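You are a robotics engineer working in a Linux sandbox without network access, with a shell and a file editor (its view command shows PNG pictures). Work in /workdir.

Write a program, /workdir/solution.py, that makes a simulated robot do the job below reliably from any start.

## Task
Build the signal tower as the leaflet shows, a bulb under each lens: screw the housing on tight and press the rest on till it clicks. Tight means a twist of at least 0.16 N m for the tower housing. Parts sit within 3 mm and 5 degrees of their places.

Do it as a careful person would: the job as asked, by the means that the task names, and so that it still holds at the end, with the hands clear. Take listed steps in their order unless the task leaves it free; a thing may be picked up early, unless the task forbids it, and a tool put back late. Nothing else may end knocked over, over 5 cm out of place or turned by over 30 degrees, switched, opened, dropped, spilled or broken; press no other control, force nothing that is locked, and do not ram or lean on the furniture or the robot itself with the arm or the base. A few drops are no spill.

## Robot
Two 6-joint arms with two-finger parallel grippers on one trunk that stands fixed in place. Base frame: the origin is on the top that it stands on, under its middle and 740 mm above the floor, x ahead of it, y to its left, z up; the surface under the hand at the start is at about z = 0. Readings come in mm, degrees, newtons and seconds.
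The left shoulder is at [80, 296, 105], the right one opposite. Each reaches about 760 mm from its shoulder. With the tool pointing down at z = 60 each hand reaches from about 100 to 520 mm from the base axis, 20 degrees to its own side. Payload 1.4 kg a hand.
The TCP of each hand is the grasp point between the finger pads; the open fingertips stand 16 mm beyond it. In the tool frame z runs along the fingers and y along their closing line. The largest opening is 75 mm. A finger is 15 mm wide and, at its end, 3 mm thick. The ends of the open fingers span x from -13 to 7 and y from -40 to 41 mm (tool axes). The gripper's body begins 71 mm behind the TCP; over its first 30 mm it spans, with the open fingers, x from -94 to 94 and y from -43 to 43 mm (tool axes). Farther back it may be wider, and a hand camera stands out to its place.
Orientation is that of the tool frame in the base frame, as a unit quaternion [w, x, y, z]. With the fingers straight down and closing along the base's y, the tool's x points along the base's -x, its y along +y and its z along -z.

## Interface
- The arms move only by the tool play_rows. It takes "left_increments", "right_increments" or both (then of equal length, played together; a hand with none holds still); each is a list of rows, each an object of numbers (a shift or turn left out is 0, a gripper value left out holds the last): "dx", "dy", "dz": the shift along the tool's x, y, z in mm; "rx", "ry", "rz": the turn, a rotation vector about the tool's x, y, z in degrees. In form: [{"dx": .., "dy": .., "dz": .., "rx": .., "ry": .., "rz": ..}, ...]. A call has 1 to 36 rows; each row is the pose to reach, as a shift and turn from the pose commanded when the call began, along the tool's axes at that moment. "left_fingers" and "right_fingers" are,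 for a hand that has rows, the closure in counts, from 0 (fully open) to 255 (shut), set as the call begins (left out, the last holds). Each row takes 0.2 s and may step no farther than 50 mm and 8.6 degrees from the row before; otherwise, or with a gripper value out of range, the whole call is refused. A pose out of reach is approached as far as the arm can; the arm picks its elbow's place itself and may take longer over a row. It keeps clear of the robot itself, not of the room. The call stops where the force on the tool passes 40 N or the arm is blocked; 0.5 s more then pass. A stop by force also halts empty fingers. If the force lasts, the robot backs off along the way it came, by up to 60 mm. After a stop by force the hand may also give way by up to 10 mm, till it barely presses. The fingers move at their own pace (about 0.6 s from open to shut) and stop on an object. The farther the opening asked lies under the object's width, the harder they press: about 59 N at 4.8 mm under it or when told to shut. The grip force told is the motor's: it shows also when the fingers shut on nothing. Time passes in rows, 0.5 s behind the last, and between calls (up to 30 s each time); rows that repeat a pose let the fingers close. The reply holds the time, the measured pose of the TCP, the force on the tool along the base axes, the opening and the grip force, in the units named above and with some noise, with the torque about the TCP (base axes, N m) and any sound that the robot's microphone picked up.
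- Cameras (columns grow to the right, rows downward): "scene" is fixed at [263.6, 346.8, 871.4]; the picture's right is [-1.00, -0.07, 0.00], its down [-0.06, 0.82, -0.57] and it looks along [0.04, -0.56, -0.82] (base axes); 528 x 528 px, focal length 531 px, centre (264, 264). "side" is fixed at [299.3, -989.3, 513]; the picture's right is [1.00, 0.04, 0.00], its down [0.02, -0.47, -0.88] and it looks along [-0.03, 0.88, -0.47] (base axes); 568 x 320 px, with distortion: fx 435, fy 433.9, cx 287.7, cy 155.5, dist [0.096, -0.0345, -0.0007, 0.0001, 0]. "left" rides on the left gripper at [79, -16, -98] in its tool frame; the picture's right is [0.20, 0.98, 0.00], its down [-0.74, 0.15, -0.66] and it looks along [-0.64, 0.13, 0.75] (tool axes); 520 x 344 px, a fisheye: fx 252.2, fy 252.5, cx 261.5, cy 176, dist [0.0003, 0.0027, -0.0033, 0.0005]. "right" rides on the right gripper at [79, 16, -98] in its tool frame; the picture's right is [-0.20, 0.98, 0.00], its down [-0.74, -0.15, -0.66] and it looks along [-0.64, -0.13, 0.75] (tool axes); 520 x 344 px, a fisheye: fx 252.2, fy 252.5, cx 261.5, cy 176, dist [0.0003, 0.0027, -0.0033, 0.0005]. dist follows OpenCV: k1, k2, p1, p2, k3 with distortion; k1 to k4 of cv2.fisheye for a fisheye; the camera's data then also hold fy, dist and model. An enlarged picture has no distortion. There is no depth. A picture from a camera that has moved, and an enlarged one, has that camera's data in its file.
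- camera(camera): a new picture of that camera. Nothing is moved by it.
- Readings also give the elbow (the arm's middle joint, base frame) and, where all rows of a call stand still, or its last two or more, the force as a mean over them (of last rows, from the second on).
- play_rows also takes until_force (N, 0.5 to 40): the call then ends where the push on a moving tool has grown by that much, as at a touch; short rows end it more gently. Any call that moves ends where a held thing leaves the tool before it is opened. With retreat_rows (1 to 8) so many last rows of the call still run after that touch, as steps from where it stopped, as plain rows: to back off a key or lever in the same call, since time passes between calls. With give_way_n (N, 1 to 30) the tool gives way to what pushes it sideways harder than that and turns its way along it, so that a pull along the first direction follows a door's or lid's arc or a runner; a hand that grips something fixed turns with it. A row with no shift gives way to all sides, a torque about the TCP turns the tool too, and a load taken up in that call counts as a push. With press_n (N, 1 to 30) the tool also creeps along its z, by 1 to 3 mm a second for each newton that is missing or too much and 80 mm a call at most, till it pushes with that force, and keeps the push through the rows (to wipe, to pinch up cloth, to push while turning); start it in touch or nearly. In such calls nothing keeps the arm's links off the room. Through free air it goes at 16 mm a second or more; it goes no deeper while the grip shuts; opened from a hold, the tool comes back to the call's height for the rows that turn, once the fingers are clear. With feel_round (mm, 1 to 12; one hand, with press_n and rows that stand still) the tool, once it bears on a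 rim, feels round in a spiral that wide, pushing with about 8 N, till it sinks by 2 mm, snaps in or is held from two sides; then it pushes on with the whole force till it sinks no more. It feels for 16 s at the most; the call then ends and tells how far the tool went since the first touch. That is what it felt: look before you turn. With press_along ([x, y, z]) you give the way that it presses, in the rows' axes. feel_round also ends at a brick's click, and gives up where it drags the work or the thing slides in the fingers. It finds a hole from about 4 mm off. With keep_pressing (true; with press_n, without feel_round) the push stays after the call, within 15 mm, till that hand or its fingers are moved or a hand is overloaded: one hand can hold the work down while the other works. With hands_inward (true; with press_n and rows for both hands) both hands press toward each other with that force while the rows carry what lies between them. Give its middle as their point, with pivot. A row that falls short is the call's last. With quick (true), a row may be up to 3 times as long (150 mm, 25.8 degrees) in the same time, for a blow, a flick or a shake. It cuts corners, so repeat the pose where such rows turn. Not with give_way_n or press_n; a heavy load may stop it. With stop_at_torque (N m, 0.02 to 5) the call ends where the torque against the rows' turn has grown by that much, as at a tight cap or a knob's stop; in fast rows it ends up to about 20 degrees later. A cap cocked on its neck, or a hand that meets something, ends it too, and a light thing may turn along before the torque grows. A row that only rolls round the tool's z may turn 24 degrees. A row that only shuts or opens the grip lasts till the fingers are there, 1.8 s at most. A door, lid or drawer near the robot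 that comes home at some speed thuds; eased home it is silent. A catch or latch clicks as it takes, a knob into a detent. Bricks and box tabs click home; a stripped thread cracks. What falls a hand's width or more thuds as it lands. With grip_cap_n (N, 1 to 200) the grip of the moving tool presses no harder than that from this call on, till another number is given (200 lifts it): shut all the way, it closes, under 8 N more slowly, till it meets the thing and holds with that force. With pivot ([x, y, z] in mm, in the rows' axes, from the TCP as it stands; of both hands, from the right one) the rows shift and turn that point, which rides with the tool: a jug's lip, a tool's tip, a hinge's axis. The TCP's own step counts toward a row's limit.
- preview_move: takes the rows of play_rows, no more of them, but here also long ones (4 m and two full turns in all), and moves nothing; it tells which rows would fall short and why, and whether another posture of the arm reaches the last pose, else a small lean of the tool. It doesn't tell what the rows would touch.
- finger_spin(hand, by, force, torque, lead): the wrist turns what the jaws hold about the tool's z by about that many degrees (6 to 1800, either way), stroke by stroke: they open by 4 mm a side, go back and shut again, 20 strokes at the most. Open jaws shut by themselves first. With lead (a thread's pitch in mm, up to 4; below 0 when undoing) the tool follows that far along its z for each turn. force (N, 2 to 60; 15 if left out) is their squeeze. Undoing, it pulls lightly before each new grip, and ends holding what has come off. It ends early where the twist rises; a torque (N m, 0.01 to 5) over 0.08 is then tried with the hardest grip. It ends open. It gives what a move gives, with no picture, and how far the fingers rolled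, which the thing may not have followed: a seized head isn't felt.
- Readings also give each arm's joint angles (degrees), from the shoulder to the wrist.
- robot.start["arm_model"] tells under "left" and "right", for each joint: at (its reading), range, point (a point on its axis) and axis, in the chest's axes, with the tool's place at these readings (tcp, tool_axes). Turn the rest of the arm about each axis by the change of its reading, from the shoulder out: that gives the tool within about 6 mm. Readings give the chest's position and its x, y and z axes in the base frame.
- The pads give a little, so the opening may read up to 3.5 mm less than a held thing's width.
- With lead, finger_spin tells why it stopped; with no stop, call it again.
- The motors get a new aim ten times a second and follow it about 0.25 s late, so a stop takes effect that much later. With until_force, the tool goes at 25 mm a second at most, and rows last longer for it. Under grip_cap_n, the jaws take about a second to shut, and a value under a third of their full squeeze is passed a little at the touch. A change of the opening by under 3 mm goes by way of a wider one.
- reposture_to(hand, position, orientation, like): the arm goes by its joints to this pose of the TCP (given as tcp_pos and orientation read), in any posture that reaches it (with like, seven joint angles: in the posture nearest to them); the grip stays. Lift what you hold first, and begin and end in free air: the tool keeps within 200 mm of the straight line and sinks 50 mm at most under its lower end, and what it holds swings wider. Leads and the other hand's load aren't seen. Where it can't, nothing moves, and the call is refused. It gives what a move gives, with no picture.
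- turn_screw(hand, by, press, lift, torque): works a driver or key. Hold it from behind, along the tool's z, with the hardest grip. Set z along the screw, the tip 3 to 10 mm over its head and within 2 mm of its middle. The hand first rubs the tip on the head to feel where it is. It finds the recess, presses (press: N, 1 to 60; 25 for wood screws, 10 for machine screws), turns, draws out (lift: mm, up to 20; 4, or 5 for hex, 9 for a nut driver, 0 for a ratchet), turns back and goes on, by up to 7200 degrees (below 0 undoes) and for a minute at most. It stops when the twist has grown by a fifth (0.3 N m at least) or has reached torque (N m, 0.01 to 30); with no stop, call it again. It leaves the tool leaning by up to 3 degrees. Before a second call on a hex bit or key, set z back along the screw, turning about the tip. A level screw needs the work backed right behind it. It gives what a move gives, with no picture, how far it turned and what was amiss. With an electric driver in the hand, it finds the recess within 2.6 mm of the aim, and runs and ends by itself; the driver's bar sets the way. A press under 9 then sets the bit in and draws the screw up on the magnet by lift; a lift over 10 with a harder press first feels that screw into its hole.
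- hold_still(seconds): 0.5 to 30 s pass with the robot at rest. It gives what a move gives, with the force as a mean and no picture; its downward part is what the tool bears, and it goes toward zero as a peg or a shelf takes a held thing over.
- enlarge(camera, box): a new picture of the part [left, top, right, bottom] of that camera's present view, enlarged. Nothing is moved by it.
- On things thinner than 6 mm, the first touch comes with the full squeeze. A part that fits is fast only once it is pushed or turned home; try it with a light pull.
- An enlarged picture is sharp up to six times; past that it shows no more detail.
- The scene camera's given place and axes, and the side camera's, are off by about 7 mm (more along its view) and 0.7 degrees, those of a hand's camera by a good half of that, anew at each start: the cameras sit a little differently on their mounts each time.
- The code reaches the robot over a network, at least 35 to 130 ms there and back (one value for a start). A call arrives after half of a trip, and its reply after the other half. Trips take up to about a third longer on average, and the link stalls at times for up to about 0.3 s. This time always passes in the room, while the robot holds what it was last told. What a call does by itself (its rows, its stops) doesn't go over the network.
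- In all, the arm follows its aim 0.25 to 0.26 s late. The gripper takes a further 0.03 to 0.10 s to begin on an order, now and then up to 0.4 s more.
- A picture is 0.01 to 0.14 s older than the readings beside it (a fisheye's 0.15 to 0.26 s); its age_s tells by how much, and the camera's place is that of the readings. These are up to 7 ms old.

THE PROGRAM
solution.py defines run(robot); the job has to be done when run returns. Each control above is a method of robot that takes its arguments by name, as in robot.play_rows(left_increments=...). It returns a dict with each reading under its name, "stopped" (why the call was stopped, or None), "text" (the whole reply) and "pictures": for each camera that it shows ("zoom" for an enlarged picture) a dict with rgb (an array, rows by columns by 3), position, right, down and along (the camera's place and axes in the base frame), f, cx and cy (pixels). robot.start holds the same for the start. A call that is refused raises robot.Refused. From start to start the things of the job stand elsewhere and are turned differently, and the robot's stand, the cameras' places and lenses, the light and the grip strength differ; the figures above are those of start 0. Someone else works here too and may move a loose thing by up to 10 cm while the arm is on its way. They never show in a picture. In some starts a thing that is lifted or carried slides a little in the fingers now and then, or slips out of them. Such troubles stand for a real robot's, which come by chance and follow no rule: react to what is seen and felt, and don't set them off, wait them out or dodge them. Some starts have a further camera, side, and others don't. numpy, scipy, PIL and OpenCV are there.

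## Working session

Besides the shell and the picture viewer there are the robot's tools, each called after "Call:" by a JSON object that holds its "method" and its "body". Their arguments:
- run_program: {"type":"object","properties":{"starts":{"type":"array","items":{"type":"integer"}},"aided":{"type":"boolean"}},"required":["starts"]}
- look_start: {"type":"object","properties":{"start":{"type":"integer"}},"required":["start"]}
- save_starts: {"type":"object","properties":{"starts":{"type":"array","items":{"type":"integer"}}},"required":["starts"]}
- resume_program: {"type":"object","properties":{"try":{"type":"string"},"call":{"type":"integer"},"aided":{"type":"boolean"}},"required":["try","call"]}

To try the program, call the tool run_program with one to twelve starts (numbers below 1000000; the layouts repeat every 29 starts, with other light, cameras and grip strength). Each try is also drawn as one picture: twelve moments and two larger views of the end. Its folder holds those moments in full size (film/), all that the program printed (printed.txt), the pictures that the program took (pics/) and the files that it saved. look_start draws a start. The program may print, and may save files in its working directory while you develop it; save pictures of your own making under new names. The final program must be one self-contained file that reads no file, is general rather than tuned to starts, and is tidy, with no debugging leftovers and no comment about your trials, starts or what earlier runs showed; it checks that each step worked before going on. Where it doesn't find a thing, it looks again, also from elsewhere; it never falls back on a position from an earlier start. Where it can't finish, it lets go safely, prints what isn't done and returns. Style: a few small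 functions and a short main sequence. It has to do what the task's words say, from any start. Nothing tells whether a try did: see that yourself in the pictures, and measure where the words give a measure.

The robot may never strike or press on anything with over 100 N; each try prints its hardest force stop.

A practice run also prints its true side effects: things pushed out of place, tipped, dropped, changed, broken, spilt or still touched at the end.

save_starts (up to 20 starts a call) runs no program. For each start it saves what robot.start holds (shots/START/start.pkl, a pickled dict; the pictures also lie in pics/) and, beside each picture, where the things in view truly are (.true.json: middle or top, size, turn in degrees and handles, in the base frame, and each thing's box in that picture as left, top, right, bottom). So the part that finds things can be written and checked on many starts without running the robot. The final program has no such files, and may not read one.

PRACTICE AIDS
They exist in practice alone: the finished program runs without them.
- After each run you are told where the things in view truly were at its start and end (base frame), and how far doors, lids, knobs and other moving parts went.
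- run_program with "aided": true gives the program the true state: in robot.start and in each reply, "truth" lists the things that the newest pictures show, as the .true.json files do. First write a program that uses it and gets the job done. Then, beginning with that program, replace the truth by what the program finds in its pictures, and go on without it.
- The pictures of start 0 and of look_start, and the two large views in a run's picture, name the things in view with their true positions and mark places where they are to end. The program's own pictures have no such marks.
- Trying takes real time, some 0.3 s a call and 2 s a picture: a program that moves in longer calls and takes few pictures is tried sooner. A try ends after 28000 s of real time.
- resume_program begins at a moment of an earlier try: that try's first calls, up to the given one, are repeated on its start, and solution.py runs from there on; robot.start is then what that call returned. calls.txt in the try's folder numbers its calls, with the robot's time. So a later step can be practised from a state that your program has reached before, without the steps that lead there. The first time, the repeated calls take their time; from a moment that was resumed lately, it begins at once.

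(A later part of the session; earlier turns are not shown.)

```bash
cd /workdir && cat src/a_geometry.py src/d_arm.py
```

```text
"""Build the signal tower: housing, four times bulb and lens, buzzer, cap.

The parts are found by fitting their turned outlines to the pictures. The same sightings
calibrate the arms and the cameras. Lengths are in mm, in the robot's base frame.
"""
from collections import Counter
from contextlib import suppress
from copy import copy

import cv2
import numpy as np
from scipy.optimize import least_squares
from scipy.sparse.csgraph import shortest_path
from scipy.spatial import cKDTree
from scipy.spatial.transform import Rotation

UP = np.array([0., 0., 1.])
ORDER = ["housing", "bulb", "blue", "bulb", "green", "bulb", "orange", "bulb", "red", "buzzer", "cap"]


class Trouble(Exception):
    """A step did not work."""


class NoWay(Trouble):
    """An arm cannot get there."""


# ---------------------------------------------------------------- geometry

def unit(v):
    return v / (np.linalg.norm(v, axis=-1, keepdims=True) + 1e-12)


def dot(a, b):
    return np.sum(a * b, axis=-1)


def turned(R, v):
    return (R @ v[..., None])[..., 0]


def rotation(vector):
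    return Rotation.from_rotvec(vector).as_matrix()


def heading(angle):
    return np.stack([np.cos(angle), np.sin(angle), 0 * angle], -1)


def angle_between(a, b):
    return np.degrees(np.arccos(np.clip(dot(a, b), -1, 1)))


def frame_about(axis, toward):
    """Axes with z along the axis and x as near as can be to the given direction."""
    y = unit(np.cross(axis, toward))
    return np.stack([np.cross(y, axis), y, axis + 0 * y], -1)


def grid(span, step):
    x = np.arange(-(span // step), span // step + 1) * step
    return np.stack(np.broadcast_arrays(x[None, :], x[:, None], 0.), -1)


def gaps_to(posts, points):
    """The distances from points to upright posts (x, y, radius, height); below 0 inside."""
    posts = np.reshape(posts, (-1, 4))
    beside = np.linalg.norm(points[..., None, :2] - posts[:, :2], axis=-1) - posts[:, 2]
    above = points[..., None, 2] - posts[:, 3]
    return np.where((beside > 0) & (above > 0), np.hypot(beside, above), np.maximum(beside, above))


def tool_axes(azimuth, tilt):
    """The fingers close level and point down, leaning by the tilt toward the azimuth (radians)."""
    azimuth, tilt = np.broadcast_arrays(azimuth, tilt)
    z = np.sin(tilt)[..., None] * heading(azimuth) - np.cos(tilt)[..., None] * UP
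    y = np.cross(UP, heading(azimuth))
    return np.stack([np.cross(y, z), y, z], -1)


# ---------------------------------------------------------------- kinematics

SHOULDER = {"left": np.array([60., 300., 105.]), "right": np.array([60., -300., 105.])}
OFFSET, UPPER_ARM, FOREARM, WRIST_LINK, TOOL = 20., 264., 252.3, 74.1, np.array([44., 0., 166.1])
LIMITS = np.radians([[-145, -85, 14, -71, -80, -115], [145, 115, 156, 99.5, 80, 115]])
HOME = np.radians([0, 25, 59, 96, 0, 0])
MOUNT = {"left": (np.array([78.8, -16.3, -97.8]), rotation(np.radians([-34.36, -27.98, 74.71]))),
         "right": (np.array([78.5, 16.3, -98.3]), rotation(np.radians([-29.49, -36.27, 96.79])))}


def chain(q):
    """Shoulder, elbow, wrist, wrist centre and TCP (from the first axis), and the tool's axes."""
    out = heading(q[..., 0])
    across = np.cross(UP, out)
    points = [OFFSET * out]
    for length, pitch in zip((UPPER_ARM, FOREARM, WRIST_LINK), np.moveaxis(np.cumsum(q[..., 1:4], -1), -1, 0)):
        link = np.sin(pitch)[..., None] * out + np.cos(pitch)[..., None] * UP
        points.append(points[-1] + length * link)
    z = np.cos(q[..., 4:5]) * link + np.sin(q[..., 4:5]) * across
    x = np.cross(across, link)
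    x = np.cos(q[..., 5:6]) * x + np.sin(q[..., 5:6]) * np.cross(z, x)
    R = np.stack([x, np.cross(z, x), z], -1)
    return [*points, points[-1] + R @ TOOL], R


def joints(tcp, R):
    """The inverse of chain; a pose out of reach gets a straight elbow."""
    centre = tcp - R @ TOOL
    out = unit(centre * [1, 1, 0])
    across = np.cross(UP, out)
    side = dot(R[..., 2], across)
    link = unit(R[..., 2] - side[..., None] * across)
    wrist = centre - WRIST_LINK * link - OFFSET * out
    bend = np.arccos(np.clip((dot(wrist, wrist) - UPPER_ARM ** 2 - FOREARM ** 2) / (2 * UPPER_ARM * FOREARM), -1, 1))
    lean = np.arctan2(dot(wrist, out), wrist[..., 2])
    lean = lean - np.arctan2(FOREARM * np.sin(bend), UPPER_ARM + FOREARM * np.cos(bend))
    pitch = np.arctan2(dot(link, out), link[..., 2]) % (2 * np.pi)
    x = np.cross(across, link)
    roll = np.arctan2(dot(np.cross(x, R[..., 0]), R[..., 2]), dot(x, R[..., 0]))
    return np.stack([np.arctan2(out[..., 1], out[..., 0]), lean, bend, pitch - lean - bend, np.arcsin(side), roll], -1)


# What calibration finds for each arm and camera, by its likely size: shift and turn of the camera,
# then for an arm the joints' offsets, its own shift, the sag of shoulder and wrist, and its mount's lean.
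ARM_SPREAD = np.r_[[3.] * 3, [.005] * 3, np.radians([.7, .7, .7, 4, 2.5, 2.5]), [4.] * 3, .005, .02, .012, .012]
FIXED_SPREAD = np.r_[[6.] * 3, [.01] * 3]


def joint_error(error, q):
    sag = np.zeros(np.shape(q))
    sag[..., 1] = error[15] * np.sin(q[..., 1])
    sag[..., 3] = error[16] * np.sin(q[..., 1:4].sum(-1))
    return error[6:12] + sag


def arm_frame(hand, error):
    """Where an arm's first axis truly stands, and its mount's axes."""
    axes = rotation([*error[17:], 0])
    return SHOULDER[hand] + error[12:15] + chain(HOME)[0][-1] - axes @ chain(HOME + error[6:12])[0][-1], axes


def true_pose(hand, error, q):
    (origin, axes), (points, R) = arm_frame(hand, error), chain(q)
    return origin + points[-1] @ axes.T, axes @ R


def true_camera(name, error, place, axes):
    """Where a camera truly is, from the place and axes that its picture gives."""
    if name in MOUNT:
        R = axes @ MOUNT[name][1].T
        q = joints(place - R @ MOUNT[name][0] - SHOULDER[name], R)
        tcp, R = true_pose(name, error, q + joint_error(error, q))
        place, axes = tcp + R @ MOUNT[name][0], R @ MOUNT[name][1]
    return place + axes @ error[:3], axes @ rotation(error[3:6])


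# ---------------------------------------------------------------- moving an arm

FULL_OPENING = 75.
FINGER = np.array([[1, 2, 12, 4], [-1, 4, 1, 7], [-16, 3, -2, 4], [-3, 8, -18, 9], [-30, 4, -18, 8], [-5, 17, -42, 14],
                   [-40, 14, -44, 15], [-80, 14, -52, 15]])     # balls: x, y beyond the pad, z, radius
BODY = np.array([[-20, 20, -80, 28], [-20, -20, -80, 28], [-70, 20, -80, 28], [-70, -20, -80, 28], [-44, 0, -120, 36],
                 [40, 0, -112, 16], [-44, 0, -166, 42]])
STAND = [(-8, 0, 50, 55), (-10, 0, 40, 110), (-35, 0, 35, 260), (-90, 0, 50, 800)]      # posts: x, y, radius, height
FEET = [(x, side * 300 + y, radius, height) for side in (-1, 1) for x, y, radius, height in
        ((85, 0, 44, 146), (45, 42, 48, 90), (45, -42, 48, 90), (0, 42, 48, 90), (0, -42, 48, 90))]


class Arm:
    """One arm, moved in true poses: its calibration stands between them and its readings."""

    def __init__(self, cell, hand):
        self.cell, self.hand = cell, hand
        self.held = None        # the part in the fingers, placed in the tool's frame
        self.shunned = []       # postures in which it met with trouble
        cramped = angle_between(self.pose()[1][:, 2], -UP) > 10
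        self.rest = self.q() if cramped else self.posture(self.q()[0], 200, 150, 0.)

    @property
    def other(self):
        return next(arm for arm in self.cell.arms if arm is not self)

    @property
    def error(self):
        return self.cell.errors[self.hand]

    def reading(self, name):
        return self.cell.reply[f"{self.hand}_{name}"]

    def read_pose(self):
        return np.array(self.reading("tcp_pos")), Rotation.from_quat(np.roll(self.reading("orientation"), -1)).as_matrix()

    def q(self):
        tcp, R = self.read_pose()
        q = joints(tcp - SHOULDER[self.hand], R)
        return q + joint_error(self.error, q)

    def pose(self, q=None):
        return true_pose(self.hand, self.error, self.q() if q is None else q)

    def solve(self, tcp, R):
        origin, axes = arm_frame(self.hand, self.error)
        return joints((tcp - origin) @ axes, axes.T @ R)

    def leeway(self, q):
        """Degrees to the nearest joint limit."""
        both = np.stack([q, q - joint_error(self.error, q)])
        return np.degrees(np.minimum(both - LIMITS[0], LIMITS[1] - both).min(axis=(0, -1)))

    def load(self):
        return self.held.moved(*self.pose())

    def hold(self, part):
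        tcp, R = self.pose()
        self.held = part.moved(-R.T @ tcp, R.T)

    def grips(self, part):
        return abs(self.reading("opening") - 2 * part.radius + 1) < 4

    def balls(self, q, opening, loaded=False):
        """Fingers, hand and links as balls: their middles and radii."""
        (shoulder, elbow, wrist, centre, tcp), R = chain(q)
        finger = FINGER + [0, opening / 2, 0, 0]
        local = [finger, finger * [1, -1, 1, 1], [[*(MOUNT[self.hand][0] + [6, 0, -7]), 20]], BODY]
        if loaded:
            local.insert(0, self.held.balls())
        local = np.vstack(local)
        motor = centre + 55 * unit(np.cross(centre - wrist, np.cross(UP, shoulder)))
        links = [motor, wrist, elbow] + [a + t * (b - a) for a, b in ((wrist, elbow), (elbow, shoulder))
                                         for t in (.16, .32, .48, .64, .8)]
        middles = np.concatenate([tcp[..., None, :] + local[:, :3] @ np.swapaxes(R, -1, -2), np.stack(links, -2)], -2)
        origin, axes = arm_frame(self.hand, self.error)
        return origin + middles @ axes.T, np.r_[local[:, 3], 38, 44, 52, [36] * 10]

    def clearance(self, q, opening, posts, planning=False):
        """The least distance to anything else in each posture; a plan takes the other arm to be at rest."""
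        middles, radii = self.balls(q, opening, self.held and not planning)
        gap = np.minimum(gaps_to([*posts, *STAND], middles).min(-1), middles[..., 2] + np.where(radii < 10, 15, 0))
        if self.cell.leaflet is not None:
            normals, offsets = leaflet_faces(self.cell.leaflet)
            gap = np.minimum(gap, (middles @ normals.T - offsets).max(-1) - 8)
            gap = np.minimum(gap, self.cell.wall[1] - middles @ self.cell.wall[0])
        other = self.other
        others, sizes = other.balls(other.rest if planning else other.q(), FULL_OPENING)
        others, sizes = others[sizes > 14], sizes[sizes > 14]
        squares = dot(middles, middles)[..., None] - 2 * middles @ others.T + dot(others, others)
        gap = np.minimum(gap, (np.sqrt(np.abs(squares)) - sizes).min(-1) - 15)
        hand, upper_arm = middles[..., :-13, :], middles[..., None, -5:, :]
        own = np.minimum(gaps_to(FEET, hand).min(-1), np.linalg.norm(hand[..., None, :] - upper_arm, axis=-1).min(-1) - 30)
        own = np.interp(own - radii[:-13], (-99, 2, 19, 999), (-99, 2, 4, 984))     # the robot wants 15 mm more from itself
        return np.minimum((gap - radii).min(-1), own.min(-1))

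    def posture(self, pan, radius, height, tilt, turn=0.):
        """Joints for a TCP given about the arm's first axis (angles in radians)."""
        pan, radius, height = np.broadcast_arrays(pan, radius, height)
        tcp = radius[..., None] * heading(pan) + (height - SHOULDER[self.hand][2])[..., None] * UP
        return joints(tcp, tool_axes(pan + turn, tilt))

    def route(self, goal):
        """Postures that lead to the goal well clear of everything."""
        start, opening, posts = self.q(), self.reading("opening"), self.cell.posts()
        nodes = [start, goal]
        for q in (start, goal):
            tcp, R = self.pose(q)
            nodes += [self.solve(tcp + rise * UP, R) for rise in (35, 80)]
            nodes += [self.posture(q[0], *rest) for rest in ((190, 120, .2), (190, 240, .5), (300, 150, .4),
                                                             (330, 290, .6), (470, 170, .6), (400, 400, 1.1))]
        nodes = np.array([q for i, q in enumerate(nodes) if i < 2 or self.leeway(q) > 0])
        costs = np.zeros((len(nodes), len(nodes)))
        least = min(5, self.clearance(nodes[:2], opening, posts).min() - 2)
        for i, j in zip(*np.triu_indices(len(nodes), 1)):
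            length = np.linalg.norm((nodes[i] - nodes[j]) * [400, 400, 300, 200, 150, 80])
            gaps = self.clearance(np.linspace(nodes[i], nodes[j], int(length / 20) + 3), opening, posts)
            if gaps.min() > least:
                costs[i, j] = 20 + length * (1 + np.mean(np.maximum(45 - gaps, 0) ** 2) / 30)
        before = shortest_path(costs, directed=False, indices=1, return_predecessors=True)[1]
        if before[0] < 0:
            raise NoWay(f"the {self.hand} arm has no clear way")
        path = [0]
        while path[-1] != 1:
            path.append(before[path[-1]])
        return nodes[path]

    def rows(self, postures):
        """The rows that lead through these true postures."""
        here, axes = self.read_pose()
        points, R = chain(postures - joint_error(self.error, postures))
        shifts = (points[-1] + SHOULDER[self.hand] - here) @ axes
        turns = Rotation.from_matrix(axes.T @ R).as_rotvec(degrees=True)
        return [dict(zip(("dx", "dy", "dz", "rx", "ry", "rz"), row)) for row in np.c_[shifts, turns].tolist()]

    def play(self, rows, opening=None, **options):
        options[f"{self.hand}_increments"] = rows
        if opening is not None:
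            options[f"{self.hand}_fingers"] = int(round(255 * (1 - opening / FULL_OPENING)))
        return self.cell.act("play_rows", **options)

    def follow(self, postures, step=35, **options):
        """Pass through the postures in rows of at most this step, easing in and out; a stop is trouble."""
        fine = np.vstack([np.linspace(a, b, 200) for a, b in zip(postures, postures[1:])])
        tcp, R = self.pose(fine)
        turns = Rotation.from_matrix(R[1:] @ np.swapaxes(R[:-1], 1, 2)).magnitude()
        turns = np.degrees(np.maximum(turns, np.abs(np.diff(fine, axis=0)).max(1)))
        way = np.r_[0, np.cumsum(np.maximum(np.linalg.norm(np.diff(tcp, axis=0), axis=1) / step, turns / 6.5) + 1e-9)]
        marks = np.cumsum(np.convolve(np.ones(int(way[-1]) + 1), np.ones(1 if way[-1] < .5 else 3)))
        marks = np.stack([np.interp(marks / marks[-1] * way[-1], way, column) for column in fine.T], 1)
        settling = 8 if fine[-1, 2] < np.radians(40) else 2     # a stretched arm swings on
        for piece in np.array_split(marks, len(marks) // (36 - settling) + 1):
            stopped = self.play(self.rows(np.vstack([piece, *[piece[-1]] * settling])), **options)
            if stopped:
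                raise Trouble(f"the {self.hand} arm was stopped: {stopped}")
        if np.linalg.norm(self.pose()[0] - tcp[-1]) > 18:
            raise Trouble(f"the {self.hand} arm fell short")

    def travel(self, goal, **options):
        if np.abs(goal - self.q()).max() > .02 or options:
            self.follow(self.route(goal), **options)

    def shift(self, tcp, R, step=20, **options):
        """Go straight to a pose nearby."""
        here, axes = self.pose()
        turn = Rotation.from_matrix(R @ axes.T).as_rotvec()
        share = np.linspace(0, 1, 6)[:, None]
        self.follow(self.solve(here + share * (tcp - here), rotation(share * turn) @ axes), step, **options)

    def move(self, tcp, R, within=2., step=20):
        """Shift, and take up what the joints' friction leaves over."""
        for _ in range(3):
            here, axes = self.pose()
            if np.linalg.norm(tcp - here) > within or np.linalg.norm(R - axes) > .03:
                self.shift(tcp, R, step)
        if np.linalg.norm(tcp - self.pose()[0]) > within + 5:
            raise Trouble(f"the {self.hand} hand does not get to its place")

    def rise(self, height):
        tcp, R = self.pose()
        self.shift(tcp + height * UP, R)

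    def press(self, force, rows=8, **options):
        """Creep straight down till the tool pushes with this force."""
        return self.play([{}] * rows, press_n=force, press_along=(-UP @ self.pose()[1]).tolist(), **options)
```

```bash
cd /workdir && cat src/e_cell.py src/f_task.py src/g_plan.py
```

```text
# ---------------------------------------------------------------- the work place

class Cell:
    """What is known of the work place: parts, leaflet, and the calibration of arms and cameras."""

    def __init__(self, robot):
        self.robot, self.reply = robot, robot.start
        self.whole = {name: View(name, picture) for name, picture in robot.start["pictures"].items()}
        self.spreads = {name: ARM_SPREAD if name in MOUNT else FIXED_SPREAD for name in self.whole}
        self.errors = {name: 0 * spread for name, spread in self.spreads.items()}
        self.arms = [Arm(self, hand) for hand in SHOULDER]
        self.tcp_seen = {}
        self.sightings = {name: [] for name in self.whole}
        self.loose, self.tower = [], []
        self.leaflet = self.wall = self.cluttered = None
        self.rack, self.heard = [], ""
        self.screwed = 0.                       # degrees that the housing has been turned
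        self.focus = np.array([350., 0, 0])     # where a search begins

    def call(self, control, **options):
        """Use a control, and note what is heard."""
        try:
            reply = getattr(self.robot, control)(**options)
        except self.robot.Refused as refusal:
            raise Trouble(f"{control} was refused: {refusal}") from refusal
        self.heard += "".join(line for line in reply["text"].splitlines() if line.startswith("heard"))
        return reply

    def act(self, control, **options):
        """Make a move, and tell why it stopped."""
        self.reply = self.call(control, **options)
        return self.reply["stopped"]

    def posts(self, without=None, tower=None):
        """What stands on the table, as upright posts: x, y, radius, height."""
        posts = [(*part.middle[:2], part.radius + part.height / 5 * part.fallen, part.middle[2] + part.depth)
                 for part in self.loose if part is not without]
        for part in self.tower if tower is None else tower:
            posts += [(*part.foot[:2], r, part.foot[2] + z) for r, z in part.outline[1::2]]
        return posts + [(x, y, 12, 10) for x, y, _ in self.rack]

    def neighbours(self, part):
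        """The other loose parts near enough to hide some of this one."""
        return [p for p in self.loose if 25 * (p.kind == part.kind) <= np.hypot(*(p.foot - part.foot)[:2]) < 150]

    def map_ground(self, views):
        """Tell the bare grey table from the blue rack and from what lies beyond the table's edge."""
        places = (grid(660, 15) + [380, 0, 5]).reshape(-1, 3)
        count, hue = 1e-6, 0
        for view in views:
            pixels = view.correct(self.errors[view.name]).project(places)
            colours = view.colours(pixels)
            seen = view.inside(pixels) & (colours.max(1) > np.log(65))
            count, hue = count + seen, hue + seen[:, None] * (colours - colours.mean(1, keepdims=True))
        hue = hue / count[:, None]
        hue -= np.median(hue[count > 2], 0)
        self.cluttered = places[(count < 1) | (np.linalg.norm(hue, axis=1) > .15)]
        blue = places[hue @ HUES["blue"] > .45]
        self.rack = [place for place in blue if all(np.linalg.norm(place - p.foot) > 38 for p in self.loose)]

    def missing(self):
        return Counter(["base", *ORDER]) - Counter(part.kind for part in self.loose + self.tower)

    def trusted(self):
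        """The loose parts, but for kinds of which the map holds more than there can be."""
        surplus = Counter(part.kind for part in self.loose + self.tower) - Counter(["base", *ORDER])
        return [part for part in self.loose if part.kind not in surplus]

    def enter(self, part):
        self.loose = [other for other in self.loose if not other.overlaps(part)] + [part]

    def place_leaflet(self, views):
        score, pose = find_leaflet([view.correct(self.errors[view.name]) for view in views])
        print("leaflet", score, pose)  # DEV
        if score > 4.5:
            self.leaflet, self.wall = pose, find_wall(views, pose)
            print("wall", self.wall)  # DEV

    def look(self, name, point=None, span=None):
        """A new picture, enlarged to the span (mm) round the point if one is given."""
        if point is None:
            self.whole[name] = View(name, self.call("camera", camera=name)["pictures"][name])
            return self.whole[name].correct(self.errors[name])
        whole = self.aimed(name)
        half = np.clip(span * whole.scale(point), whole.size[0] / 12, whole.size.min() / 2)
        middle = np.clip(whole.project(point), half, whole.size - half)
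        reply = self.call("enlarge", camera=name, box=[*map(float, middle - half), *map(float, middle + half)])
        return View(name, reply["pictures"]["zoom"]).correct(self.errors[name])

    def aimed(self, name):
        """The camera's whole view as it stands now; its picture may be old."""
        view = copy(self.whole[name])
        for arm in self.arms:
            if arm.hand == name:
                tcp, R = arm.read_pose()
                view.told = tcp + R @ MOUNT[name][0], R @ MOUNT[name][1]
        return view.correct(self.errors[name])

    def hidden(self, point, eye):
        """Whether the robot, the leaflet or the tower stands between the eye and the point."""
        ray = np.linspace(point, eye, 80)
        if any(part.holds(ray).any() for part in self.tower[1:]):
            return True
        if self.leaflet is not None:
            normals, offsets = leaflet_faces(self.leaflet)
            if np.any((ray @ normals.T - offsets).max(-1) < -5):
                return True
        for arm in self.arms:
            middles, radii = arm.balls(arm.q(), FULL_OPENING)
            inside = np.linalg.norm(ray[:, None] - middles, axis=-1) < radii * .7
            if np.any(inside & ~inside[-1]):
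                return True
        return min(np.hypot(*(point[:2] - at[:2])) for at in (STAND[0], *SHOULDER.values())) < 55

    def detect(self, view, middle=(350, 0, 0), span=850):
        """The upright parts that the view shows on the table, within the span of the middle."""
        places = (grid(span, span / 40) + middle).reshape(-1, 3)
        places = places[view.inside(view.project(places + 15 * UP)) & (np.abs(places[:, 0] - 380) < 500)]
        places = places[view.focal[0] > .4 * np.linalg.norm(places - view.eye, axis=1)]
        if not len(places):
            return []
        area = (places.min(0) + places.max(0)) / 2, np.ptp(places, axis=0).max() / 2 + 50
        found = []
        fitting = [part for shape in SHAPES if shape != "housing" for part in candidates(view, shape, *area)]
        for part in sorted(fitting, key=lambda part: -part.score):
            part.kind = kind_of(view, part)
            if part.kind and not any(map(part.overlaps, found)) and not self.hidden(part.foot + part.height * UP, view.eye):
                found.append(part)
        return found

    def suspects(self, view, kind, places):
        """What may be a part of this kind at these places, however it lies, and is not in the map; the likeliest first."""
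        places = [place for place in places if gaps_to(self.posts(), place + 10 * UP).min() > -2 or place[2] > 0]
        found = [any_pose(view, kind, place, self.tower) for place in places if not self.hidden(place + 25 * UP, view.eye)]
        found = [part for part in found if part.score > .52 and has_colour(view, part)]
        return sorted((part for part in found if not any(map(part.overlaps, self.trusted()))), key=lambda part: -part.score)

    def note(self, view, seen, spot, height=0.):
        """Keep a sighting of a fitted part that stands at this height over the spot."""
        distance, scale = np.linalg.norm(seen.middle - view.eye), view.scale(seen.middle)
        blur = (.3 + .5 / scale) / (2 * seen.radius)
        spread = np.r_[[np.hypot(.6 / scale, .4 + distance / 500)] * 2, np.hypot(blur * distance, .8)]
        weights = frame_about(unit(seen.middle - view.eye) @ view.axes, np.array([1., 0, 0])) / spread
        self.sightings[view.name].append((*view.told, (seen.middle - view.eye) @ view.axes, weights, seen.axis @ view.axes,
                                          1 / (.015 + 2 * blur), height + seen.height / 2, spot))

    def calibrate(self):
        """Find the errors of arms and cameras, and the parts' places, that best explain all sightings."""
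        spots = list({id(s[-1]): s[-1] for sightings in self.sightings.values() for s in sightings}.values())
        tables = {name: [*map(np.array, list(zip(*sightings))[:-1]), [spots.index(s[-1]) for s in sightings]]
                  for name, sightings in self.sightings.items() if sightings}
        cuts = np.cumsum([len(spread) for spread in self.spreads.values()])

        def unpack(x):
            *pieces, places = np.split(x, cuts)
            errors = {name: piece * spread for piece, (name, spread) in zip(pieces, self.spreads.items())}
            return errors, np.c_[places.reshape(-1, 2), np.zeros(len(spots))]

        def misses(x):
            errors, places = unpack(x)
            out = [x[:cuts[-1]]]
            for hand, tcp in self.tcp_seen.items():
                expected = (-MOUNT[hand][0] @ MOUNT[hand][1] - errors[hand][:3]) @ rotation(errors[hand][3:6])
                out.append((expected - tcp) / [.3, .3, .8])
            for name, (place, axes, local, weights, axis, firmness, height, index) in tables.items():
                eye, axes = true_camera(name, errors[name], place, axes)
                offsets = (places[index] + height[:, None] * UP - eye)[:, None] @ axes - local[:, None]
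                miss = np.c_[(offsets @ weights)[:, 0], np.cross(axes[:, 2], axis) * firmness[:, None]]
                out.append((miss / (1 + dot(miss, miss)[:, None] / 25) ** .35).ravel())
            return np.concatenate(out)

        first = [self.errors[name] / spread for name, spread in self.spreads.items()] + [spot.foot[:2] for spot in spots]
        self.errors, places = unpack(least_squares(misses, np.concatenate(first), ftol=1e-4, max_nfev=25).x)
        for spot, place in zip(spots, places):
            spot.foot = place
        for part in self.tower[1:]:
            part.foot[:2] = self.tower[0].foot[:2]

    def revise(self, view, seen):
        """Calibrate, and give the parts seen in the view their places by the new calibration."""
        eye, axes = view.eye, view.axes
        self.calibrate()
        view.correct(self.errors[view.name])
        return [part.moved(view.eye - eye, view.axes @ axes.T, eye) for part in seen]

    def learn(self, view, found):
        """Enter the found parts in the map, and calibrate by those that it already holds."""
        new = []
        practised = len({id(s[-1]) for s in self.sightings[view.name]}) > 2
        for part in found:
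            seen = fit(view, [part], lean=3)[0][0]
            if not self.match(view, seen, part, 28 if practised else 0 if part.kind == "bulb" else 90):
                new.append(seen)
        for seen in self.revise(view, new):
            ray = seen.middle - view.eye
            part = Part(seen.kind, (view.eye + ray * (seen.height / 2 - view.eye[2]) / ray[2]) * [1, 1, 0], UP, seen.score)
            if not self.match(view, seen, part, 22) and part.score > .68 and not any(map(part.overlaps, self.tower)):
                rivals = self.trusted() if part.kind in self.missing() else self.loose
                if all(p.score < part.score for p in rivals if p.overlaps(part)):
                    self.enter(part)
                    self.note(view, seen, part)
        for part in sorted(self.loose, key=lambda part: part.score):        # calibration may show two to be one
            self.enter(part)

    def match(self, view, seen, part, gate):
        """Count the sighting for the nearest known part of its kind, if that lies within the gate."""
        known = [(np.linalg.norm(p.foot - part.foot), p) for p in self.loose + self.tower[:1] if p.kind == part.kind]
        distance, spot = min(known, key=lambda k: k[0], default=(np.inf, None))
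        if distance < gate:
            spot.score = max(spot.score, part.score)
            self.note(view, seen, spot)
        return distance < gate

    def first_sight(self, view):
        """Before it is calibrated a wrist may sag by some degrees: take the sag that shows the parts best."""
        def trial(sag):
            return self.detect(view.correct(self.errors[view.name] + np.radians(sag) * np.eye(len(ARM_SPREAD))[9]))
        sag, found = max(((sag, trial(sag)) for sag in (0, -3, 3, -6, 6)), key=lambda t: sum(p.score ** 4 for p in t[1]))
        view.correct(self.errors[view.name] + np.radians(sag) * np.eye(len(ARM_SPREAD))[9])
        return found

    def study(self, view, *area):
        unpractised = view.name in MOUNT and len(self.sightings[view.name]) < 2
        self.learn(view, self.first_sight(view) if unpractised else self.detect(view, *area))

# ---------------------------------------------------------------- looking round

def lookouts(arm, pans, radius=200, height=150, tilt=0.):
    """The hand camera's views from those postures of a sweep round the arm's first axis that are free."""
    for pan in pans:
        q = arm.posture(pan, radius, height, tilt)
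        if arm.leeway(q) > 0 and arm.clearance(q, FULL_OPENING, arm.cell.posts()) > 15:
            with suppress(NoWay):
                arm.travel(q, opening=FULL_OPENING)
                yield arm.cell.look(arm.hand)


def comb(cell, name):
    """A camera's view in enlarged pieces."""
    whole = cell.aimed(name)
    places = (grid(800, 50) + [350, 0, 10]).reshape(-1, 3)
    reach = np.min([np.linalg.norm(places - shoulder, axis=1) for shoulder in SHOULDER.values()], 0)
    places = places[whole.inside(whole.project(places)) & (places[:, 0] > -10) & (reach < 820)]
    places = places[np.linalg.norm(places - whole.eye, axis=1) < 4 * whole.focal[0]]
    places = np.array([place for place in places if not cell.hidden(place, whole.eye)])
    while len(places) > 3:
        neighbours = (np.linalg.norm(places[:, None] - places, axis=-1) < 150).sum(1)
        best = np.argmax(neighbours * np.exp(-np.linalg.norm(places - cell.focus, axis=1) / 200))
        view = cell.look(name, places[best], 170)
        yield view
        covered = np.all(np.abs(view.project(places) / view.size - .5) < .43, 1)
        places = places[~covered & (np.arange(len(places)) != best)]


def outlooks(cell):
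    """Ever more views of the table, from near and far, with each hand and with the fixed cameras."""
    arms = sorted(cell.arms, key=lambda arm: np.linalg.norm(SHOULDER[arm.hand] - cell.focus))
    for closely, lookout in ((False, ()), (True, ()), (True, (400, 200, .45))):
        for arm in arms:
            x, y, _ = cell.focus - SHOULDER[arm.hand]
            pans = np.arctan2(y, x) + np.radians([0, 40, -40, 80, -80][:5 if closely else 3 if arm is arms[0] else 1])
            arm.other.travel(arm.other.rest)
            for view in lookouts(arm, pans[np.abs(pans) < 1.9], *lookout):
                yield view
                yield from comb(cell, arm.hand) if closely else []
        for name in [name for name in cell.whole if name not in MOUNT and not closely]:
            yield from comb(cell, name)


def choose_rest(arm):
    """Let the arm rest as far outward as the room allows."""
    for pan in np.radians([50, 25]) * np.sign(SHOULDER[arm.hand][1]):
        q = arm.posture(pan, 200, 150, 0.)
        if arm.cell.leaflet is not None and arm.clearance(np.linspace(arm.rest, q, 8), FULL_OPENING, []).min() > 20:
            arm.rest = q
            return


def survey(cell):
    """Draw the arms back, calibrate them, and map the leaflet and the parts."""
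    firsts = dict(cell.whole)
    for arm in cell.arms:
        arm.travel(arm.rest)
    views = [cell.look(name) for name in sorted(cell.whole, key=lambda name: name in MOUNT)]
    cell.tcp_seen = {hand: find_tcp([firsts[hand], cell.whole[hand]]) for hand in MOUNT}
    for view in views:
        cell.study(view)
    cell.place_leaflet(views)
    for arm in cell.arms:
        for view in lookouts(arm, np.radians([-40, -80]) * np.sign(SHOULDER[arm.hand][1])):
            views.append(view)
            cell.study(view)
        arm.travel(arm.rest)
    cell.place_leaflet(views + [firsts[hand] for hand in MOUNT])
    for arm in cell.arms:
        choose_rest(arm)
    cell.focus = np.mean([cell.focus, *(part.foot for part in cell.loose)], 0)
    more = outlooks(cell)
    while cell.missing() and (view := next(more, None)):
        cell.study(view)
    if "base" in cell.missing():
        raise Trouble("the base was not found")
    cell.tower = [max((part for part in cell.loose if part.kind == "base"), key=lambda part: part.score)]
    cell.loose = [part for part in cell.loose if part.kind != "base"]
    cell.map_ground(views)

# ---------------------------------------------------------------- choosing grips

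TIP = np.array([0., 0., 12.])       # the point between the fingertips that a part's axis runs through
GRIP_HEIGHT = {"cap": 7.5, "buzzer": 13}
SOCKET_DEPTH = 6.6
TOWER_TILTS = np.radians([0, 8, 15, 22, 28, 35])
TILTS = np.r_[np.radians([-30, -20, -10]), TOWER_TILTS, np.radians([42, 50])]
FAR_TILTS = np.radians([50, 52, 54, 56, 58, 60])
AZIMUTHS = np.radians(np.arange(0, 360, 10))


def gape(part):
    return min(2 * part.radius + 22, FULL_OPENING)


def grip_point(part):
    return part.foot + GRIP_HEIGHT.get(part.kind, 18) * part.axis + 2 * part.fallen * UP


def seat(tower, kind):
    """A part of this kind in its place on top of the tower."""
    top = [part for part in tower if part.kind != "bulb"][-1]
    return Part(kind, top.foot + top.axis * (top.height - SOCKET_DEPTH if kind == "bulb" else top.outline[2, 1] + .2), top.axis)


def headroom(part):
    """How far the hand rises to get its fingertips well over the part."""
    return part.middle[2] + part.depth - grip_point(part)[2] + 22


def steadiest(axis):
    """For a part held with this axis: the tool's tilt that puts it down steadily and most upright, and how well."""
    tilts = np.linspace(TILTS[0], TILTS[-1], 81)
    leans = angle_between((tool_axes(0, tilts) @ axis[..., None, :, None])[..., 0], UP)
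    faults = leans + 3 * np.abs((leans + 45) % 90 - 45)
    return tilts[faults.argmin(-1)], faults.min(-1)


def banked(arm, R, angle):
    """The tool's axes rolled so that the hand's camera swings up, away from the table."""
    return R @ rotation(np.radians(angle) * np.sign(MOUNT[arm.hand][0][1]) * UP)


def pinched(part, R):
    """The part's axis in the tool's frame once the fingers have shut on it."""
    return unit(part.axis @ R * [1, 0, 1])


def approaches(arm, part, tilt, posts, bank=0):
    """For each azimuth: the merit of coming down on the part from there, and the tool's axes."""
    along = np.arctan2(part.axis[1], part.axis[0]) + np.array([0, np.pi])
    R = banked(arm, tool_axes(AZIMUTHS if abs(part.axis[2]) > .7 else along, tilt), bank)
    q = arm.solve(grip_point(part) - R @ TIP + np.linspace(0, headroom(part), 3)[:, None, None] * UP, R)
    leeway = arm.leeway(q).min(0)
    merits, free = np.full(len(R), -np.inf), leeway > 0
    if free.any():
        gaps = arm.clearance(q[:, free], gape(part), posts, planning=True).min(0)
        sight_lines = np.linspace(grip_point(part) + R[free] @ (MOUNT[arm.hand][0] - TIP) + 15 * UP, part.middle, 10)
        costs = 40 / np.maximum(gaps, .01) + 15 / leeway[free] + 2 * q[0, free, 5] ** 2 + 8 * (tilt - .38) ** 2
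        costs += 6 * np.any(gaps_to(posts, sight_lines) < 4, (0, 2)) + steadiest(pinched(part, R[free]))[1] / 2
        costs += sum(20 * np.exp(-10 * dot(q[1, free] - bad, q[1, free] - bad)) for bad in arm.shunned)
        merits[free] = np.where(gaps > 2.5, -costs, -np.inf)
    return merits, R


def grips(cell, part, posts, tilts=TILTS, bank=0):
    """The ways to take a part, the best first: merit, arm and the tool's axes."""
    ways = []
    for arm in cell.arms:
        for merits, R in (approaches(arm, part, tilt, posts, bank) for tilt in tilts):
            ways.append((merits.max(), arm, R[merits.argmax()]))
    return sorted((way for way in ways if way[0] > -np.inf), key=lambda way: -way[0])


def any_grips(cell, part):
    """The ways to take a part at all; a banked hand may lean more, and so gets farther out."""
    posts = cell.posts(part)
    return grips(cell, part, posts) or grips(cell, part, posts, FAR_TILTS, 20) or grips(cell, part, posts, FAR_TILTS, 35)


def delivery(arm, axis, target, posts):
    """The best way to bring a part held with this axis to the target: its merit and the tool's axes."""
    tilt, fault = steadiest(axis)
    lying = fault > 85
    target = target.moved(lying * (target.radius + 2 - grip_point(target)[2]) * UP)
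    merits, R = approaches(arm, target, tilt, posts)
    if lying:       # leave room for the grip that turns it on
        merits += approaches(arm, target, TILTS[0 if tool_axes(0, tilt)[0] @ axis > 0 else -1], posts)[0] / 3
    return merits.max(), R[merits.argmax()]


def best_grip(ways, part, target, posts):
    """Of these ways to take a part, the best to bring it to the target with, or None."""
    ways = [(merit + delivery(arm, pinched(part, R), target, posts)[0], arm, R) for merit, arm, R in ways]
    return max((way for way in ways if way[0] > -np.inf), key=lambda way: way[0], default=None)


def grip_for_tower(cell, part, tower, without=None):
    """The best way to put a part straight on this tower, or None."""
    ways = [] if part.fallen else grips(cell, part, cell.posts(without or part, tower), TOWER_TILTS)
    return best_grip(ways, part, seat(tower, part.kind), cell.posts(without or part, []))


def free_spots(cell, part):
    """Places of bare table with room round them, the nearest and roomiest first."""
    spots = (grid(480, 30) + [330, 0, 0]).reshape(-1, 3)
    spots = spots[cKDTree(cell.cluttered).query(spots)[0] > part.radius + 20]
    spots = spots[np.linalg.norm(spots - cell.tower[0].foot, axis=1) > 135]
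    posts = np.array([*cell.posts(part), *STAND, *FEET])
    room = (np.linalg.norm(spots[:, None, :2] - posts[:, :2], axis=-1) - posts[:, 2]).min(1) - part.radius
    order = np.argsort(np.linalg.norm(spots - part.foot, axis=1) - 4 * np.minimum(room, 60))
    return spots[order[room[order] > 22]]


def landing(cell, part, ways, tower):
    """Arm and tool's axes out of these ways, and a spot on the table from which the part can go on this tower."""
    plans = []
    for spot in free_spots(cell, part) if ways else []:
        target = Part(part.kind, spot)
        way = best_grip(ways[:8], part, target, cell.posts(part))
        onward = way and grip_for_tower(cell, target, tower, part)
        if onward:
            plans.append((way[0] + onward[0] - len(plans) / 4, *way[1:], target))
        if len(plans) == (16 if part.fallen else 8):
            break
    if not plans:
        raise NoWay(f"the {part.kind} at {part.foot[:2].round()} cannot be brought within reach of the tower")
    return max(plans, key=lambda plan: plan[0])[1:]


def widest_stroke(cell):
    """The arm and the tool's axes for the widest free clockwise turn of the housing, up to half a turn."""
    strokes = []
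    for arm in cell.arms:
        for tilt in TOWER_TILTS:
            merits, R = (np.concatenate([a, a])[::-1] for a in approaches(arm, cell.tower[1], tilt, cell.posts(tower=[])))
            for count in range(4, 20):
                worst = np.lib.stride_tricks.sliding_window_view(merits, count).min(1)
                strokes.append((worst.max() + 1.5 * count - 20 * tilt, arm, R[worst.argmax():][:count]))
    merit, arm, R = max(strokes, key=lambda stroke: stroke[0])
    if merit == -np.inf:
        raise NoWay("there is no room to turn the housing")
    return arm, R


def in_turn(cell, kind):
    """The loose parts of a kind: a fallen one first, then those near the tower, before it grows in their way."""
    parts = sorted((part for part in cell.loose if part.kind == kind), key=lambda part: -part.score)
    wanted = ORDER[len(cell.tower) - 1:].count(kind)
    return sorted(parts[:wanted], key=lambda part: (not part.fallen, np.linalg.norm(part.foot - cell.tower[0].foot)))
```

```bash
cd /workdir && cat src/h_steps.py
```

```text
# ---------------------------------------------------------------- handling the parts

def fair_score(part):
    return .45 if part.kind == "bulb" else .54


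def sight(cell, arm, part, span):
    """The hand camera's view, and the part as it shows within the span of where it should be, or None."""
    for _ in range(2):
        view = cell.look(arm.hand, part.middle, 60)
        (seen,), score = locate(view, [part], span, 3, cell.neighbours(part) + cell.tower[part.kind == "base":])
        print("  sight", part.kind, seen.foot - part.foot, round(score, 2), kind_of(view, seen))  # DEV
        if score > fair_score(part):
            return view, seen
        cell.act("hold_still", seconds=1)
    return view, None


def measure(cell, arm, part):
    """The part as a close look shows it; one that stands on the table also serves to calibrate."""
    view, seen = sight(cell, arm, part, 15)
    if not seen:
        cell.loose = [p for p in cell.loose if p is not part]
        raise Trouble(f"the {part.kind} is not where it was")
    if seen.axis[2] > .99 and abs(part.foot[2]) < 2.5:
        cell.note(view, seen, part)
        seen, = cell.revise(view, [seen])
    return seen.settled()


def hover(arm, part, R, opening):
    arm.other.travel(arm.other.rest)
    arm.travel(arm.solve(grip_point(part) - R @ TIP + headroom(part) * UP, R), opening=opening)


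def examine(cell, kind, place, choice=0):
    """Look closely at a place, and enter the part in the map if it is there; tells whether it was."""
    above = Part(kind, place + 20 * UP)
    for _, arm, R in any_grips(cell, above)[choice:][:1]:
        before = {arm: arm.q(), arm.other: arm.other.q()}
        with suppress(NoWay):
            hover(arm, above, R, FULL_OPENING)
            view = cell.look(arm.hand, place + 15 * UP, 65)
            found = cell.suspects(view, kind, [place] + blobs(view, kind, place, 45 * (place[2] == 0))[:3])
            print("  examine", kind, place, [(p.middle, p.axis, p.score) for p in found[:1]])  # DEV
            if found and found[0].score > fair_score(found[0]) + .07:
                cell.enter(found[0] if place[2] else resting(kind, found[0].middle * [1, 1, 0], found[0].axis))
                return True
        for arm in before:
            arm.travel(before[arm])
    return False


def search(cell, kind):
    """Find a part that was moved or has fallen, be it on top of the tower."""
    if np.hypot(*(cell.focus - cell.tower[0].foot)[:2]) < 45 and examine(cell, kind, seat(cell.tower, kind).foot + 3 * UP):
        return
    tried = []
    for count, view in enumerate(outlooks(cell)):
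        found = [part for part in cell.detect(view) if part.kind == kind and part.score > .6]
        found = [part for part in found if not any(map(part.overlaps, cell.trusted()))]
        found = found or cell.suspects(view, kind, blobs(view, kind, cell.focus, min(200 + 20 * count, 400))[:10])[:2]
        print("  search", view.name, [(p.middle.round(), round(p.score, 2)) for p in found])  # DEV
        for place in [part.middle * [1, 1, 0] for part in found]:
            tries = sum(np.linalg.norm(place - old) < 15 for old in tried)
            tried.append(place)
            if tries < 3 and examine(cell, kind, place, 3 * tries):
                return
    raise NoWay(f"a {kind} was not found")


def descend(arm, part, R):
    """Bring the open fingers down on either side of the part."""
    arm.move(grip_point(part) - R @ TIP + (headroom(part) - 6) * UP, R, 3)
    arm.move(grip_point(part) - R @ TIP, R, 2, 10)


def fetch(cell, arm, part, R):
    """Take a part with the tool's axes as given."""
    hover(arm, part, R, gape(part))
    cell.focus = part.middle * [1, 1, 0]
    seen = measure(cell, arm, part)
    descend(arm, seen.moved(8 * UP), R)
    seen = (sight(cell, arm, seen, 7)[1] or seen).settled()
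    arm.move(grip_point(seen) - R @ TIP, R, 1.5, 10)
    arm.play([{}] * 3, opening=0)
    arm.hold(seen.pointing(R @ pinched(seen, R)))
    cell.loose.remove(part)
    cell.heard = ""
    check_grip(arm)
    arm.rise(headroom(seen))
    inspect_load(arm, cell.look(arm.hand, arm.load().middle, 55))


def check_grip(arm):
    if not arm.grips(arm.held):
        raise Trouble(f"the {arm.held.kind} is not in the fingers")


def inspect_load(arm, view, others=()):
    """Measure how the held part sits: it may have slid along the fingers or turned between them."""
    check_grip(arm)
    tcp, R = arm.pose()
    (part,), score = locate(view, [arm.load()], 8, 2, others)
    for angle in np.radians([-10, 10, -20, 20]) if score < fair_score(part) + .04 else []:
        (trial,), merit = locate(view, [arm.load().moved(0, rotation(angle * R[:, 1]), tcp + R @ TIP)], 8, 4, others)
        if merit - .06 > score:
            part, score = trial, merit - .06
    if score > fair_score(part) - .06:
        arm.hold(part)
    print("  held", arm.held.foot, arm.held.axis, round(score, 2), arm.reading("opening"))  # DEV


def let_go(arm):
    """Open the fingers and lift them clear of the part."""
    part, arm.held = arm.load(), None
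    arm.play([{}] * 3, opening=gape(part))
    arm.rise(headroom(part))


def held_over(arm, place, R):
    """The TCP at which, with these axes, the held part just touches this place."""
    part = arm.held.moved(0, R)
    return place + part.depth * UP - part.middle


def carry(arm, target, height, posts):
    """Bring the held part this high above its target."""
    merit, R = delivery(arm, arm.held.axis, target, posts)
    if merit == -np.inf:
        raise NoWay(f"the {arm.hand} hand cannot bring the {target.kind} there")
    arm.travel(arm.solve(held_over(arm, target.foot + height * UP, R), R))


def set_down(cell, arm, target):
    """Put the held part on the table, as near to upright as the hand can."""
    carry(arm, target, 25, cell.posts())
    inspect_load(arm, cell.look(arm.hand, arm.load().middle, 55))
    x, y, _ = arm.pose()[1][:, 1]
    R = tool_axes(np.arctan2(-x, y), steadiest(arm.held.axis)[0])
    arm.shift(held_over(arm, target.foot + 6 * UP, R), R)
    arm.press(3)
    part = arm.load()
    axis = unit(part.axis * ([0, 0, 1] if abs(part.axis[2]) > .7 else [1, 1, 0]))
    cell.loose.append(resting(part.kind, part.middle * [1, 1, 0], axis))
    let_go(arm)


def ferry(cell, part, tower):
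    """Move a part to a spot from which it can go on this tower, and turn a fallen one toward upright."""
    arm, R, target = landing(cell, part, any_grips(cell, part), tower)
    print("ferry", part.kind, part.foot, part.axis, target.foot, arm.hand, np.degrees(steadiest(R[2])[0]).round(), np.degrees(steadiest(part.axis @ R)[0]).round())  # DEV
    fetch(cell, arm, part, R)
    set_down(cell, arm, target)


def take(cell, kind):
    """Get a part of this kind into a hand that can put it on the tower."""
    for least_merit in (-16, -20, -25, -30, -np.inf):
        if kind in cell.missing():
            search(cell, kind)
        parts = in_turn(cell, kind)
        for part in [] if parts[0].fallen else parts:
            way = grip_for_tower(cell, part, cell.tower)
            if way and way[0] > least_merit:
                print("take", kind, part.foot, way[1].hand, np.degrees(steadiest(way[2][2])[0]).round(), round(way[0], 1))  # DEV
                fetch(cell, way[1], part, way[2])
                return way[1]
        try:
            ferry(cell, parts[0], cell.tower)
        except NoWay:       # a doubtful find that no hand can get is looked for anew
            cell.loose = [part for part in cell.loose if part is not parts[0] or part.score > .74]
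            if any(arm.held for arm in cell.arms):
                raise
    raise NoWay(f"no hand can bring the {kind} to the tower")


# ---------------------------------------------------------------- building the tower

def upright_at(arm, foot):
    """The tool's pose that brings the held part upright to this place."""
    (tcp, R), part = arm.pose(), arm.load()
    turn = rotation(np.cross(part.axis, UP))
    return foot + turn @ (tcp - part.foot), turn @ R


def see_seat(cell, arm, span=5, learn=False):
    """Measure the held part and the top of the tower in one picture; gives the held part's seat as seen."""
    top = cell.tower[-2:]
    view = cell.look(arm.hand, (arm.load().middle + top[-1].middle) / 2, 65)
    inspect_load(arm, view, top)
    seen, score = locate(view, top, span, 1, [arm.load(), *cell.neighbours(top[0])])
    print("  tower", seen[-1].foot - top[-1].foot, seen[-1].axis, round(score, 2))  # DEV
    if score < .36:
        raise Trouble("the top of the tower does not show")
    if learn:
        widest = max((-1, 0), key=lambda i: top[i].radius)
        cell.note(view, seen[widest], cell.tower[0], top[widest].foot[2])
    return seat(seen, arm.held.kind)


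def align(cell, arm, gap):
    """Steer the held part by sight until it hangs upright over its seat, this far above it."""
    for _ in range(4):
        goal = see_seat(cell, arm).foot + gap * UP
        miss = goal - arm.load().foot
        print("  miss", miss, round(angle_between(arm.load().axis, UP), 1))  # DEV
        if np.hypot(*miss[:2]) < 1.2 and abs(miss[2]) < 3 and angle_between(arm.load().axis, UP) < 2.5:
            return
        arm.shift(*upright_at(arm, goal), 8)


def bring_to_tower(cell, arm):
    """Bring the held part to just above where it begins to engage."""
    target = seat(cell.tower, arm.held.kind)
    top = cell.tower[-1].foot[2] + cell.tower[-1].height - target.foot[2]
    carry(arm, target, top + 15, cell.posts(tower=[]))
    target = see_seat(cell, arm, 11, learn=True)
    if np.hypot(*(target.foot - arm.load().foot)[:2]) > 3:
        arm.shift(*upright_at(arm, target.foot + (top + 12) * UP))
    gap = 16 if target.kind == "housing" else 11
    arm.shift(*upright_at(arm, target.foot + gap * UP), 10)
    cell.calibrate()
    align(cell, arm, gap)


def press_home(cell, arm):
    """Press the held part down till it clicks, or the housing till it rests on its thread; tells whether it did."""
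    for options in ({"force": 8, "rows": 12}, {"force": 15, "feel_round": 4}):
        arm.press(**options)
        print("  pressed", cell.heard, arm.reading("force"), arm.load().foot - seat(cell.tower, arm.held.kind).foot)  # DEV
        if "snap" in cell.heard:
            return True
        if arm.held.kind == "housing" and (see_seat(cell, arm).foot - arm.load().foot)[2] > -8:
            return True
    return False


def add(cell, kind):
    """Put the next part on the tower."""
    arm = take(cell, kind)
    for _ in range(2):
        bring_to_tower(cell, arm)
        if press_home(cell, arm):
            cell.tower.append(seat(cell.tower, kind))
            return let_go(arm)
        arm.rise(20)
    raise Trouble(f"the {kind} did not go home")


def turn_housing(arm, stroke):
    """One stroke there and back; tells whether the twist rose to tight, and after how many degrees."""
    arm.play([{}] * 3, opening=0)
    check_grip(arm)
    before, tight = arm.pose()[1], False
    try:
        arm.follow(np.vstack([arm.q(), stroke[1:]]), stop_at_torque=.25, press_n=3)
    except Trouble as stop:
        tight = "torque grew" in str(stop)
    turn = angle_between(before[:, 1], arm.pose()[1][:, 1])
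    print("  stroke", round(turn), tight, arm.reading("ft_torque"), arm.reading("force"), arm.load().foot)  # DEV
    arm.play([{}] * 3, opening=2 * arm.held.radius + 14)
    arm.follow(np.vstack([arm.q(), stroke[min(int(turn / 10), len(stroke) - 1)::-1]]))
    return tight, turn


def tighten(cell):
    """Screw the housing down till it stops by its twist, and does so again at once."""
    base, housing = cell.tower
    arm, R = widest_stroke(cell)
    print("tighten", arm.hand, len(R), angle_between(R[0, :, 2], -UP))  # DEV
    hover(arm, housing, R[0], gape(housing))
    housing = seat([measure(cell, arm, base)], "housing")
    descend(arm, housing.moved(2 * UP), R[0])
    arm.hold(housing)
    stroke, stops = arm.solve(grip_point(housing) + 2 * UP - R @ TIP, R), 0
    for _ in range(150 // (len(R) - 1) + 3):
        tight, turn = turn_housing(arm, stroke)
        cell.screwed += turn
        stops = tight * (1 + stops * (turn < 20))
        if stops == 2:
            break
    let_go(arm)
    if stops < 2 or cell.screwed < 360:
        raise Trouble("the housing did not run down its thread and get tight")


def clear_site(cell):
    """Move aside the parts that the growing tower would block."""
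    tower, waiting = cell.tower[:1], {kind: in_turn(cell, kind) for kind in ORDER}
    for kind in ORDER:
        part = waiting[kind].pop(0) if waiting[kind] else None
        if part and len(tower) > 1 and np.linalg.norm(part.foot - tower[0].foot) < 180:
            if all(way[0] < -12 for way in grips(cell, part, cell.posts(part, tower))):
                ferry(cell, part, tower)
        tower = tower + [seat(tower, kind)]


def recover(cell):
    """After trouble: rise clear, and stand a part that is still held on the table."""
    for arm in cell.arms:
        if arm.held and not (arm.grips(arm.held) and arm.held.kind in cell.missing()):
            cell.focus, arm.held = arm.load().middle * [1, 1, 0], None
        if np.abs(arm.q() - arm.rest).max() > .1:
            arm.shunned.append(arm.q())
            if not arm.held and arm.reading("gripper_force") > 5:
                arm.play([{}] * 3, opening=min(arm.reading("opening") + 22, FULL_OPENING))
            if arm.pose()[0][2] < 65 or arm.clearance(arm.q(), arm.reading("opening"), cell.posts()) < 5:
                with suppress(Trouble):
                    arm.rise(45)
        if arm.held:
            set_down(cell, arm, landing(cell, arm.load(), [(0, arm, arm.pose()[1])], cell.tower)[2])


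def persist(cell, step, *arguments):
    """Do a step, and try it again after trouble."""
    failures = 0
    while failures < 8:
        try:
            if failures:
                recover(cell)
            return step(cell, *arguments)
        except Trouble as trouble:
            print(f"trouble: {trouble}")
            failures += 4 if isinstance(trouble, NoWay) else 1
    raise Trouble("it failed again and again")


def run(robot):
    cell = Cell(robot)
    try:
        persist(cell, survey)
        persist(cell, clear_site)
        for kind in ORDER:
            persist(cell, add, kind)
            if kind == "housing":
                persist(cell, tighten)
        print("The tower is built.")
    except Trouble as trouble:
        print(f"Not done: {', '.join(ORDER[max(len(cell.tower) - 1, 0):])} ({trouble}).")
        with suppress(Trouble):
            recover(cell)
    for arm in cell.arms:
        with suppress(Trouble):
            arm.travel(arm.rest)
```

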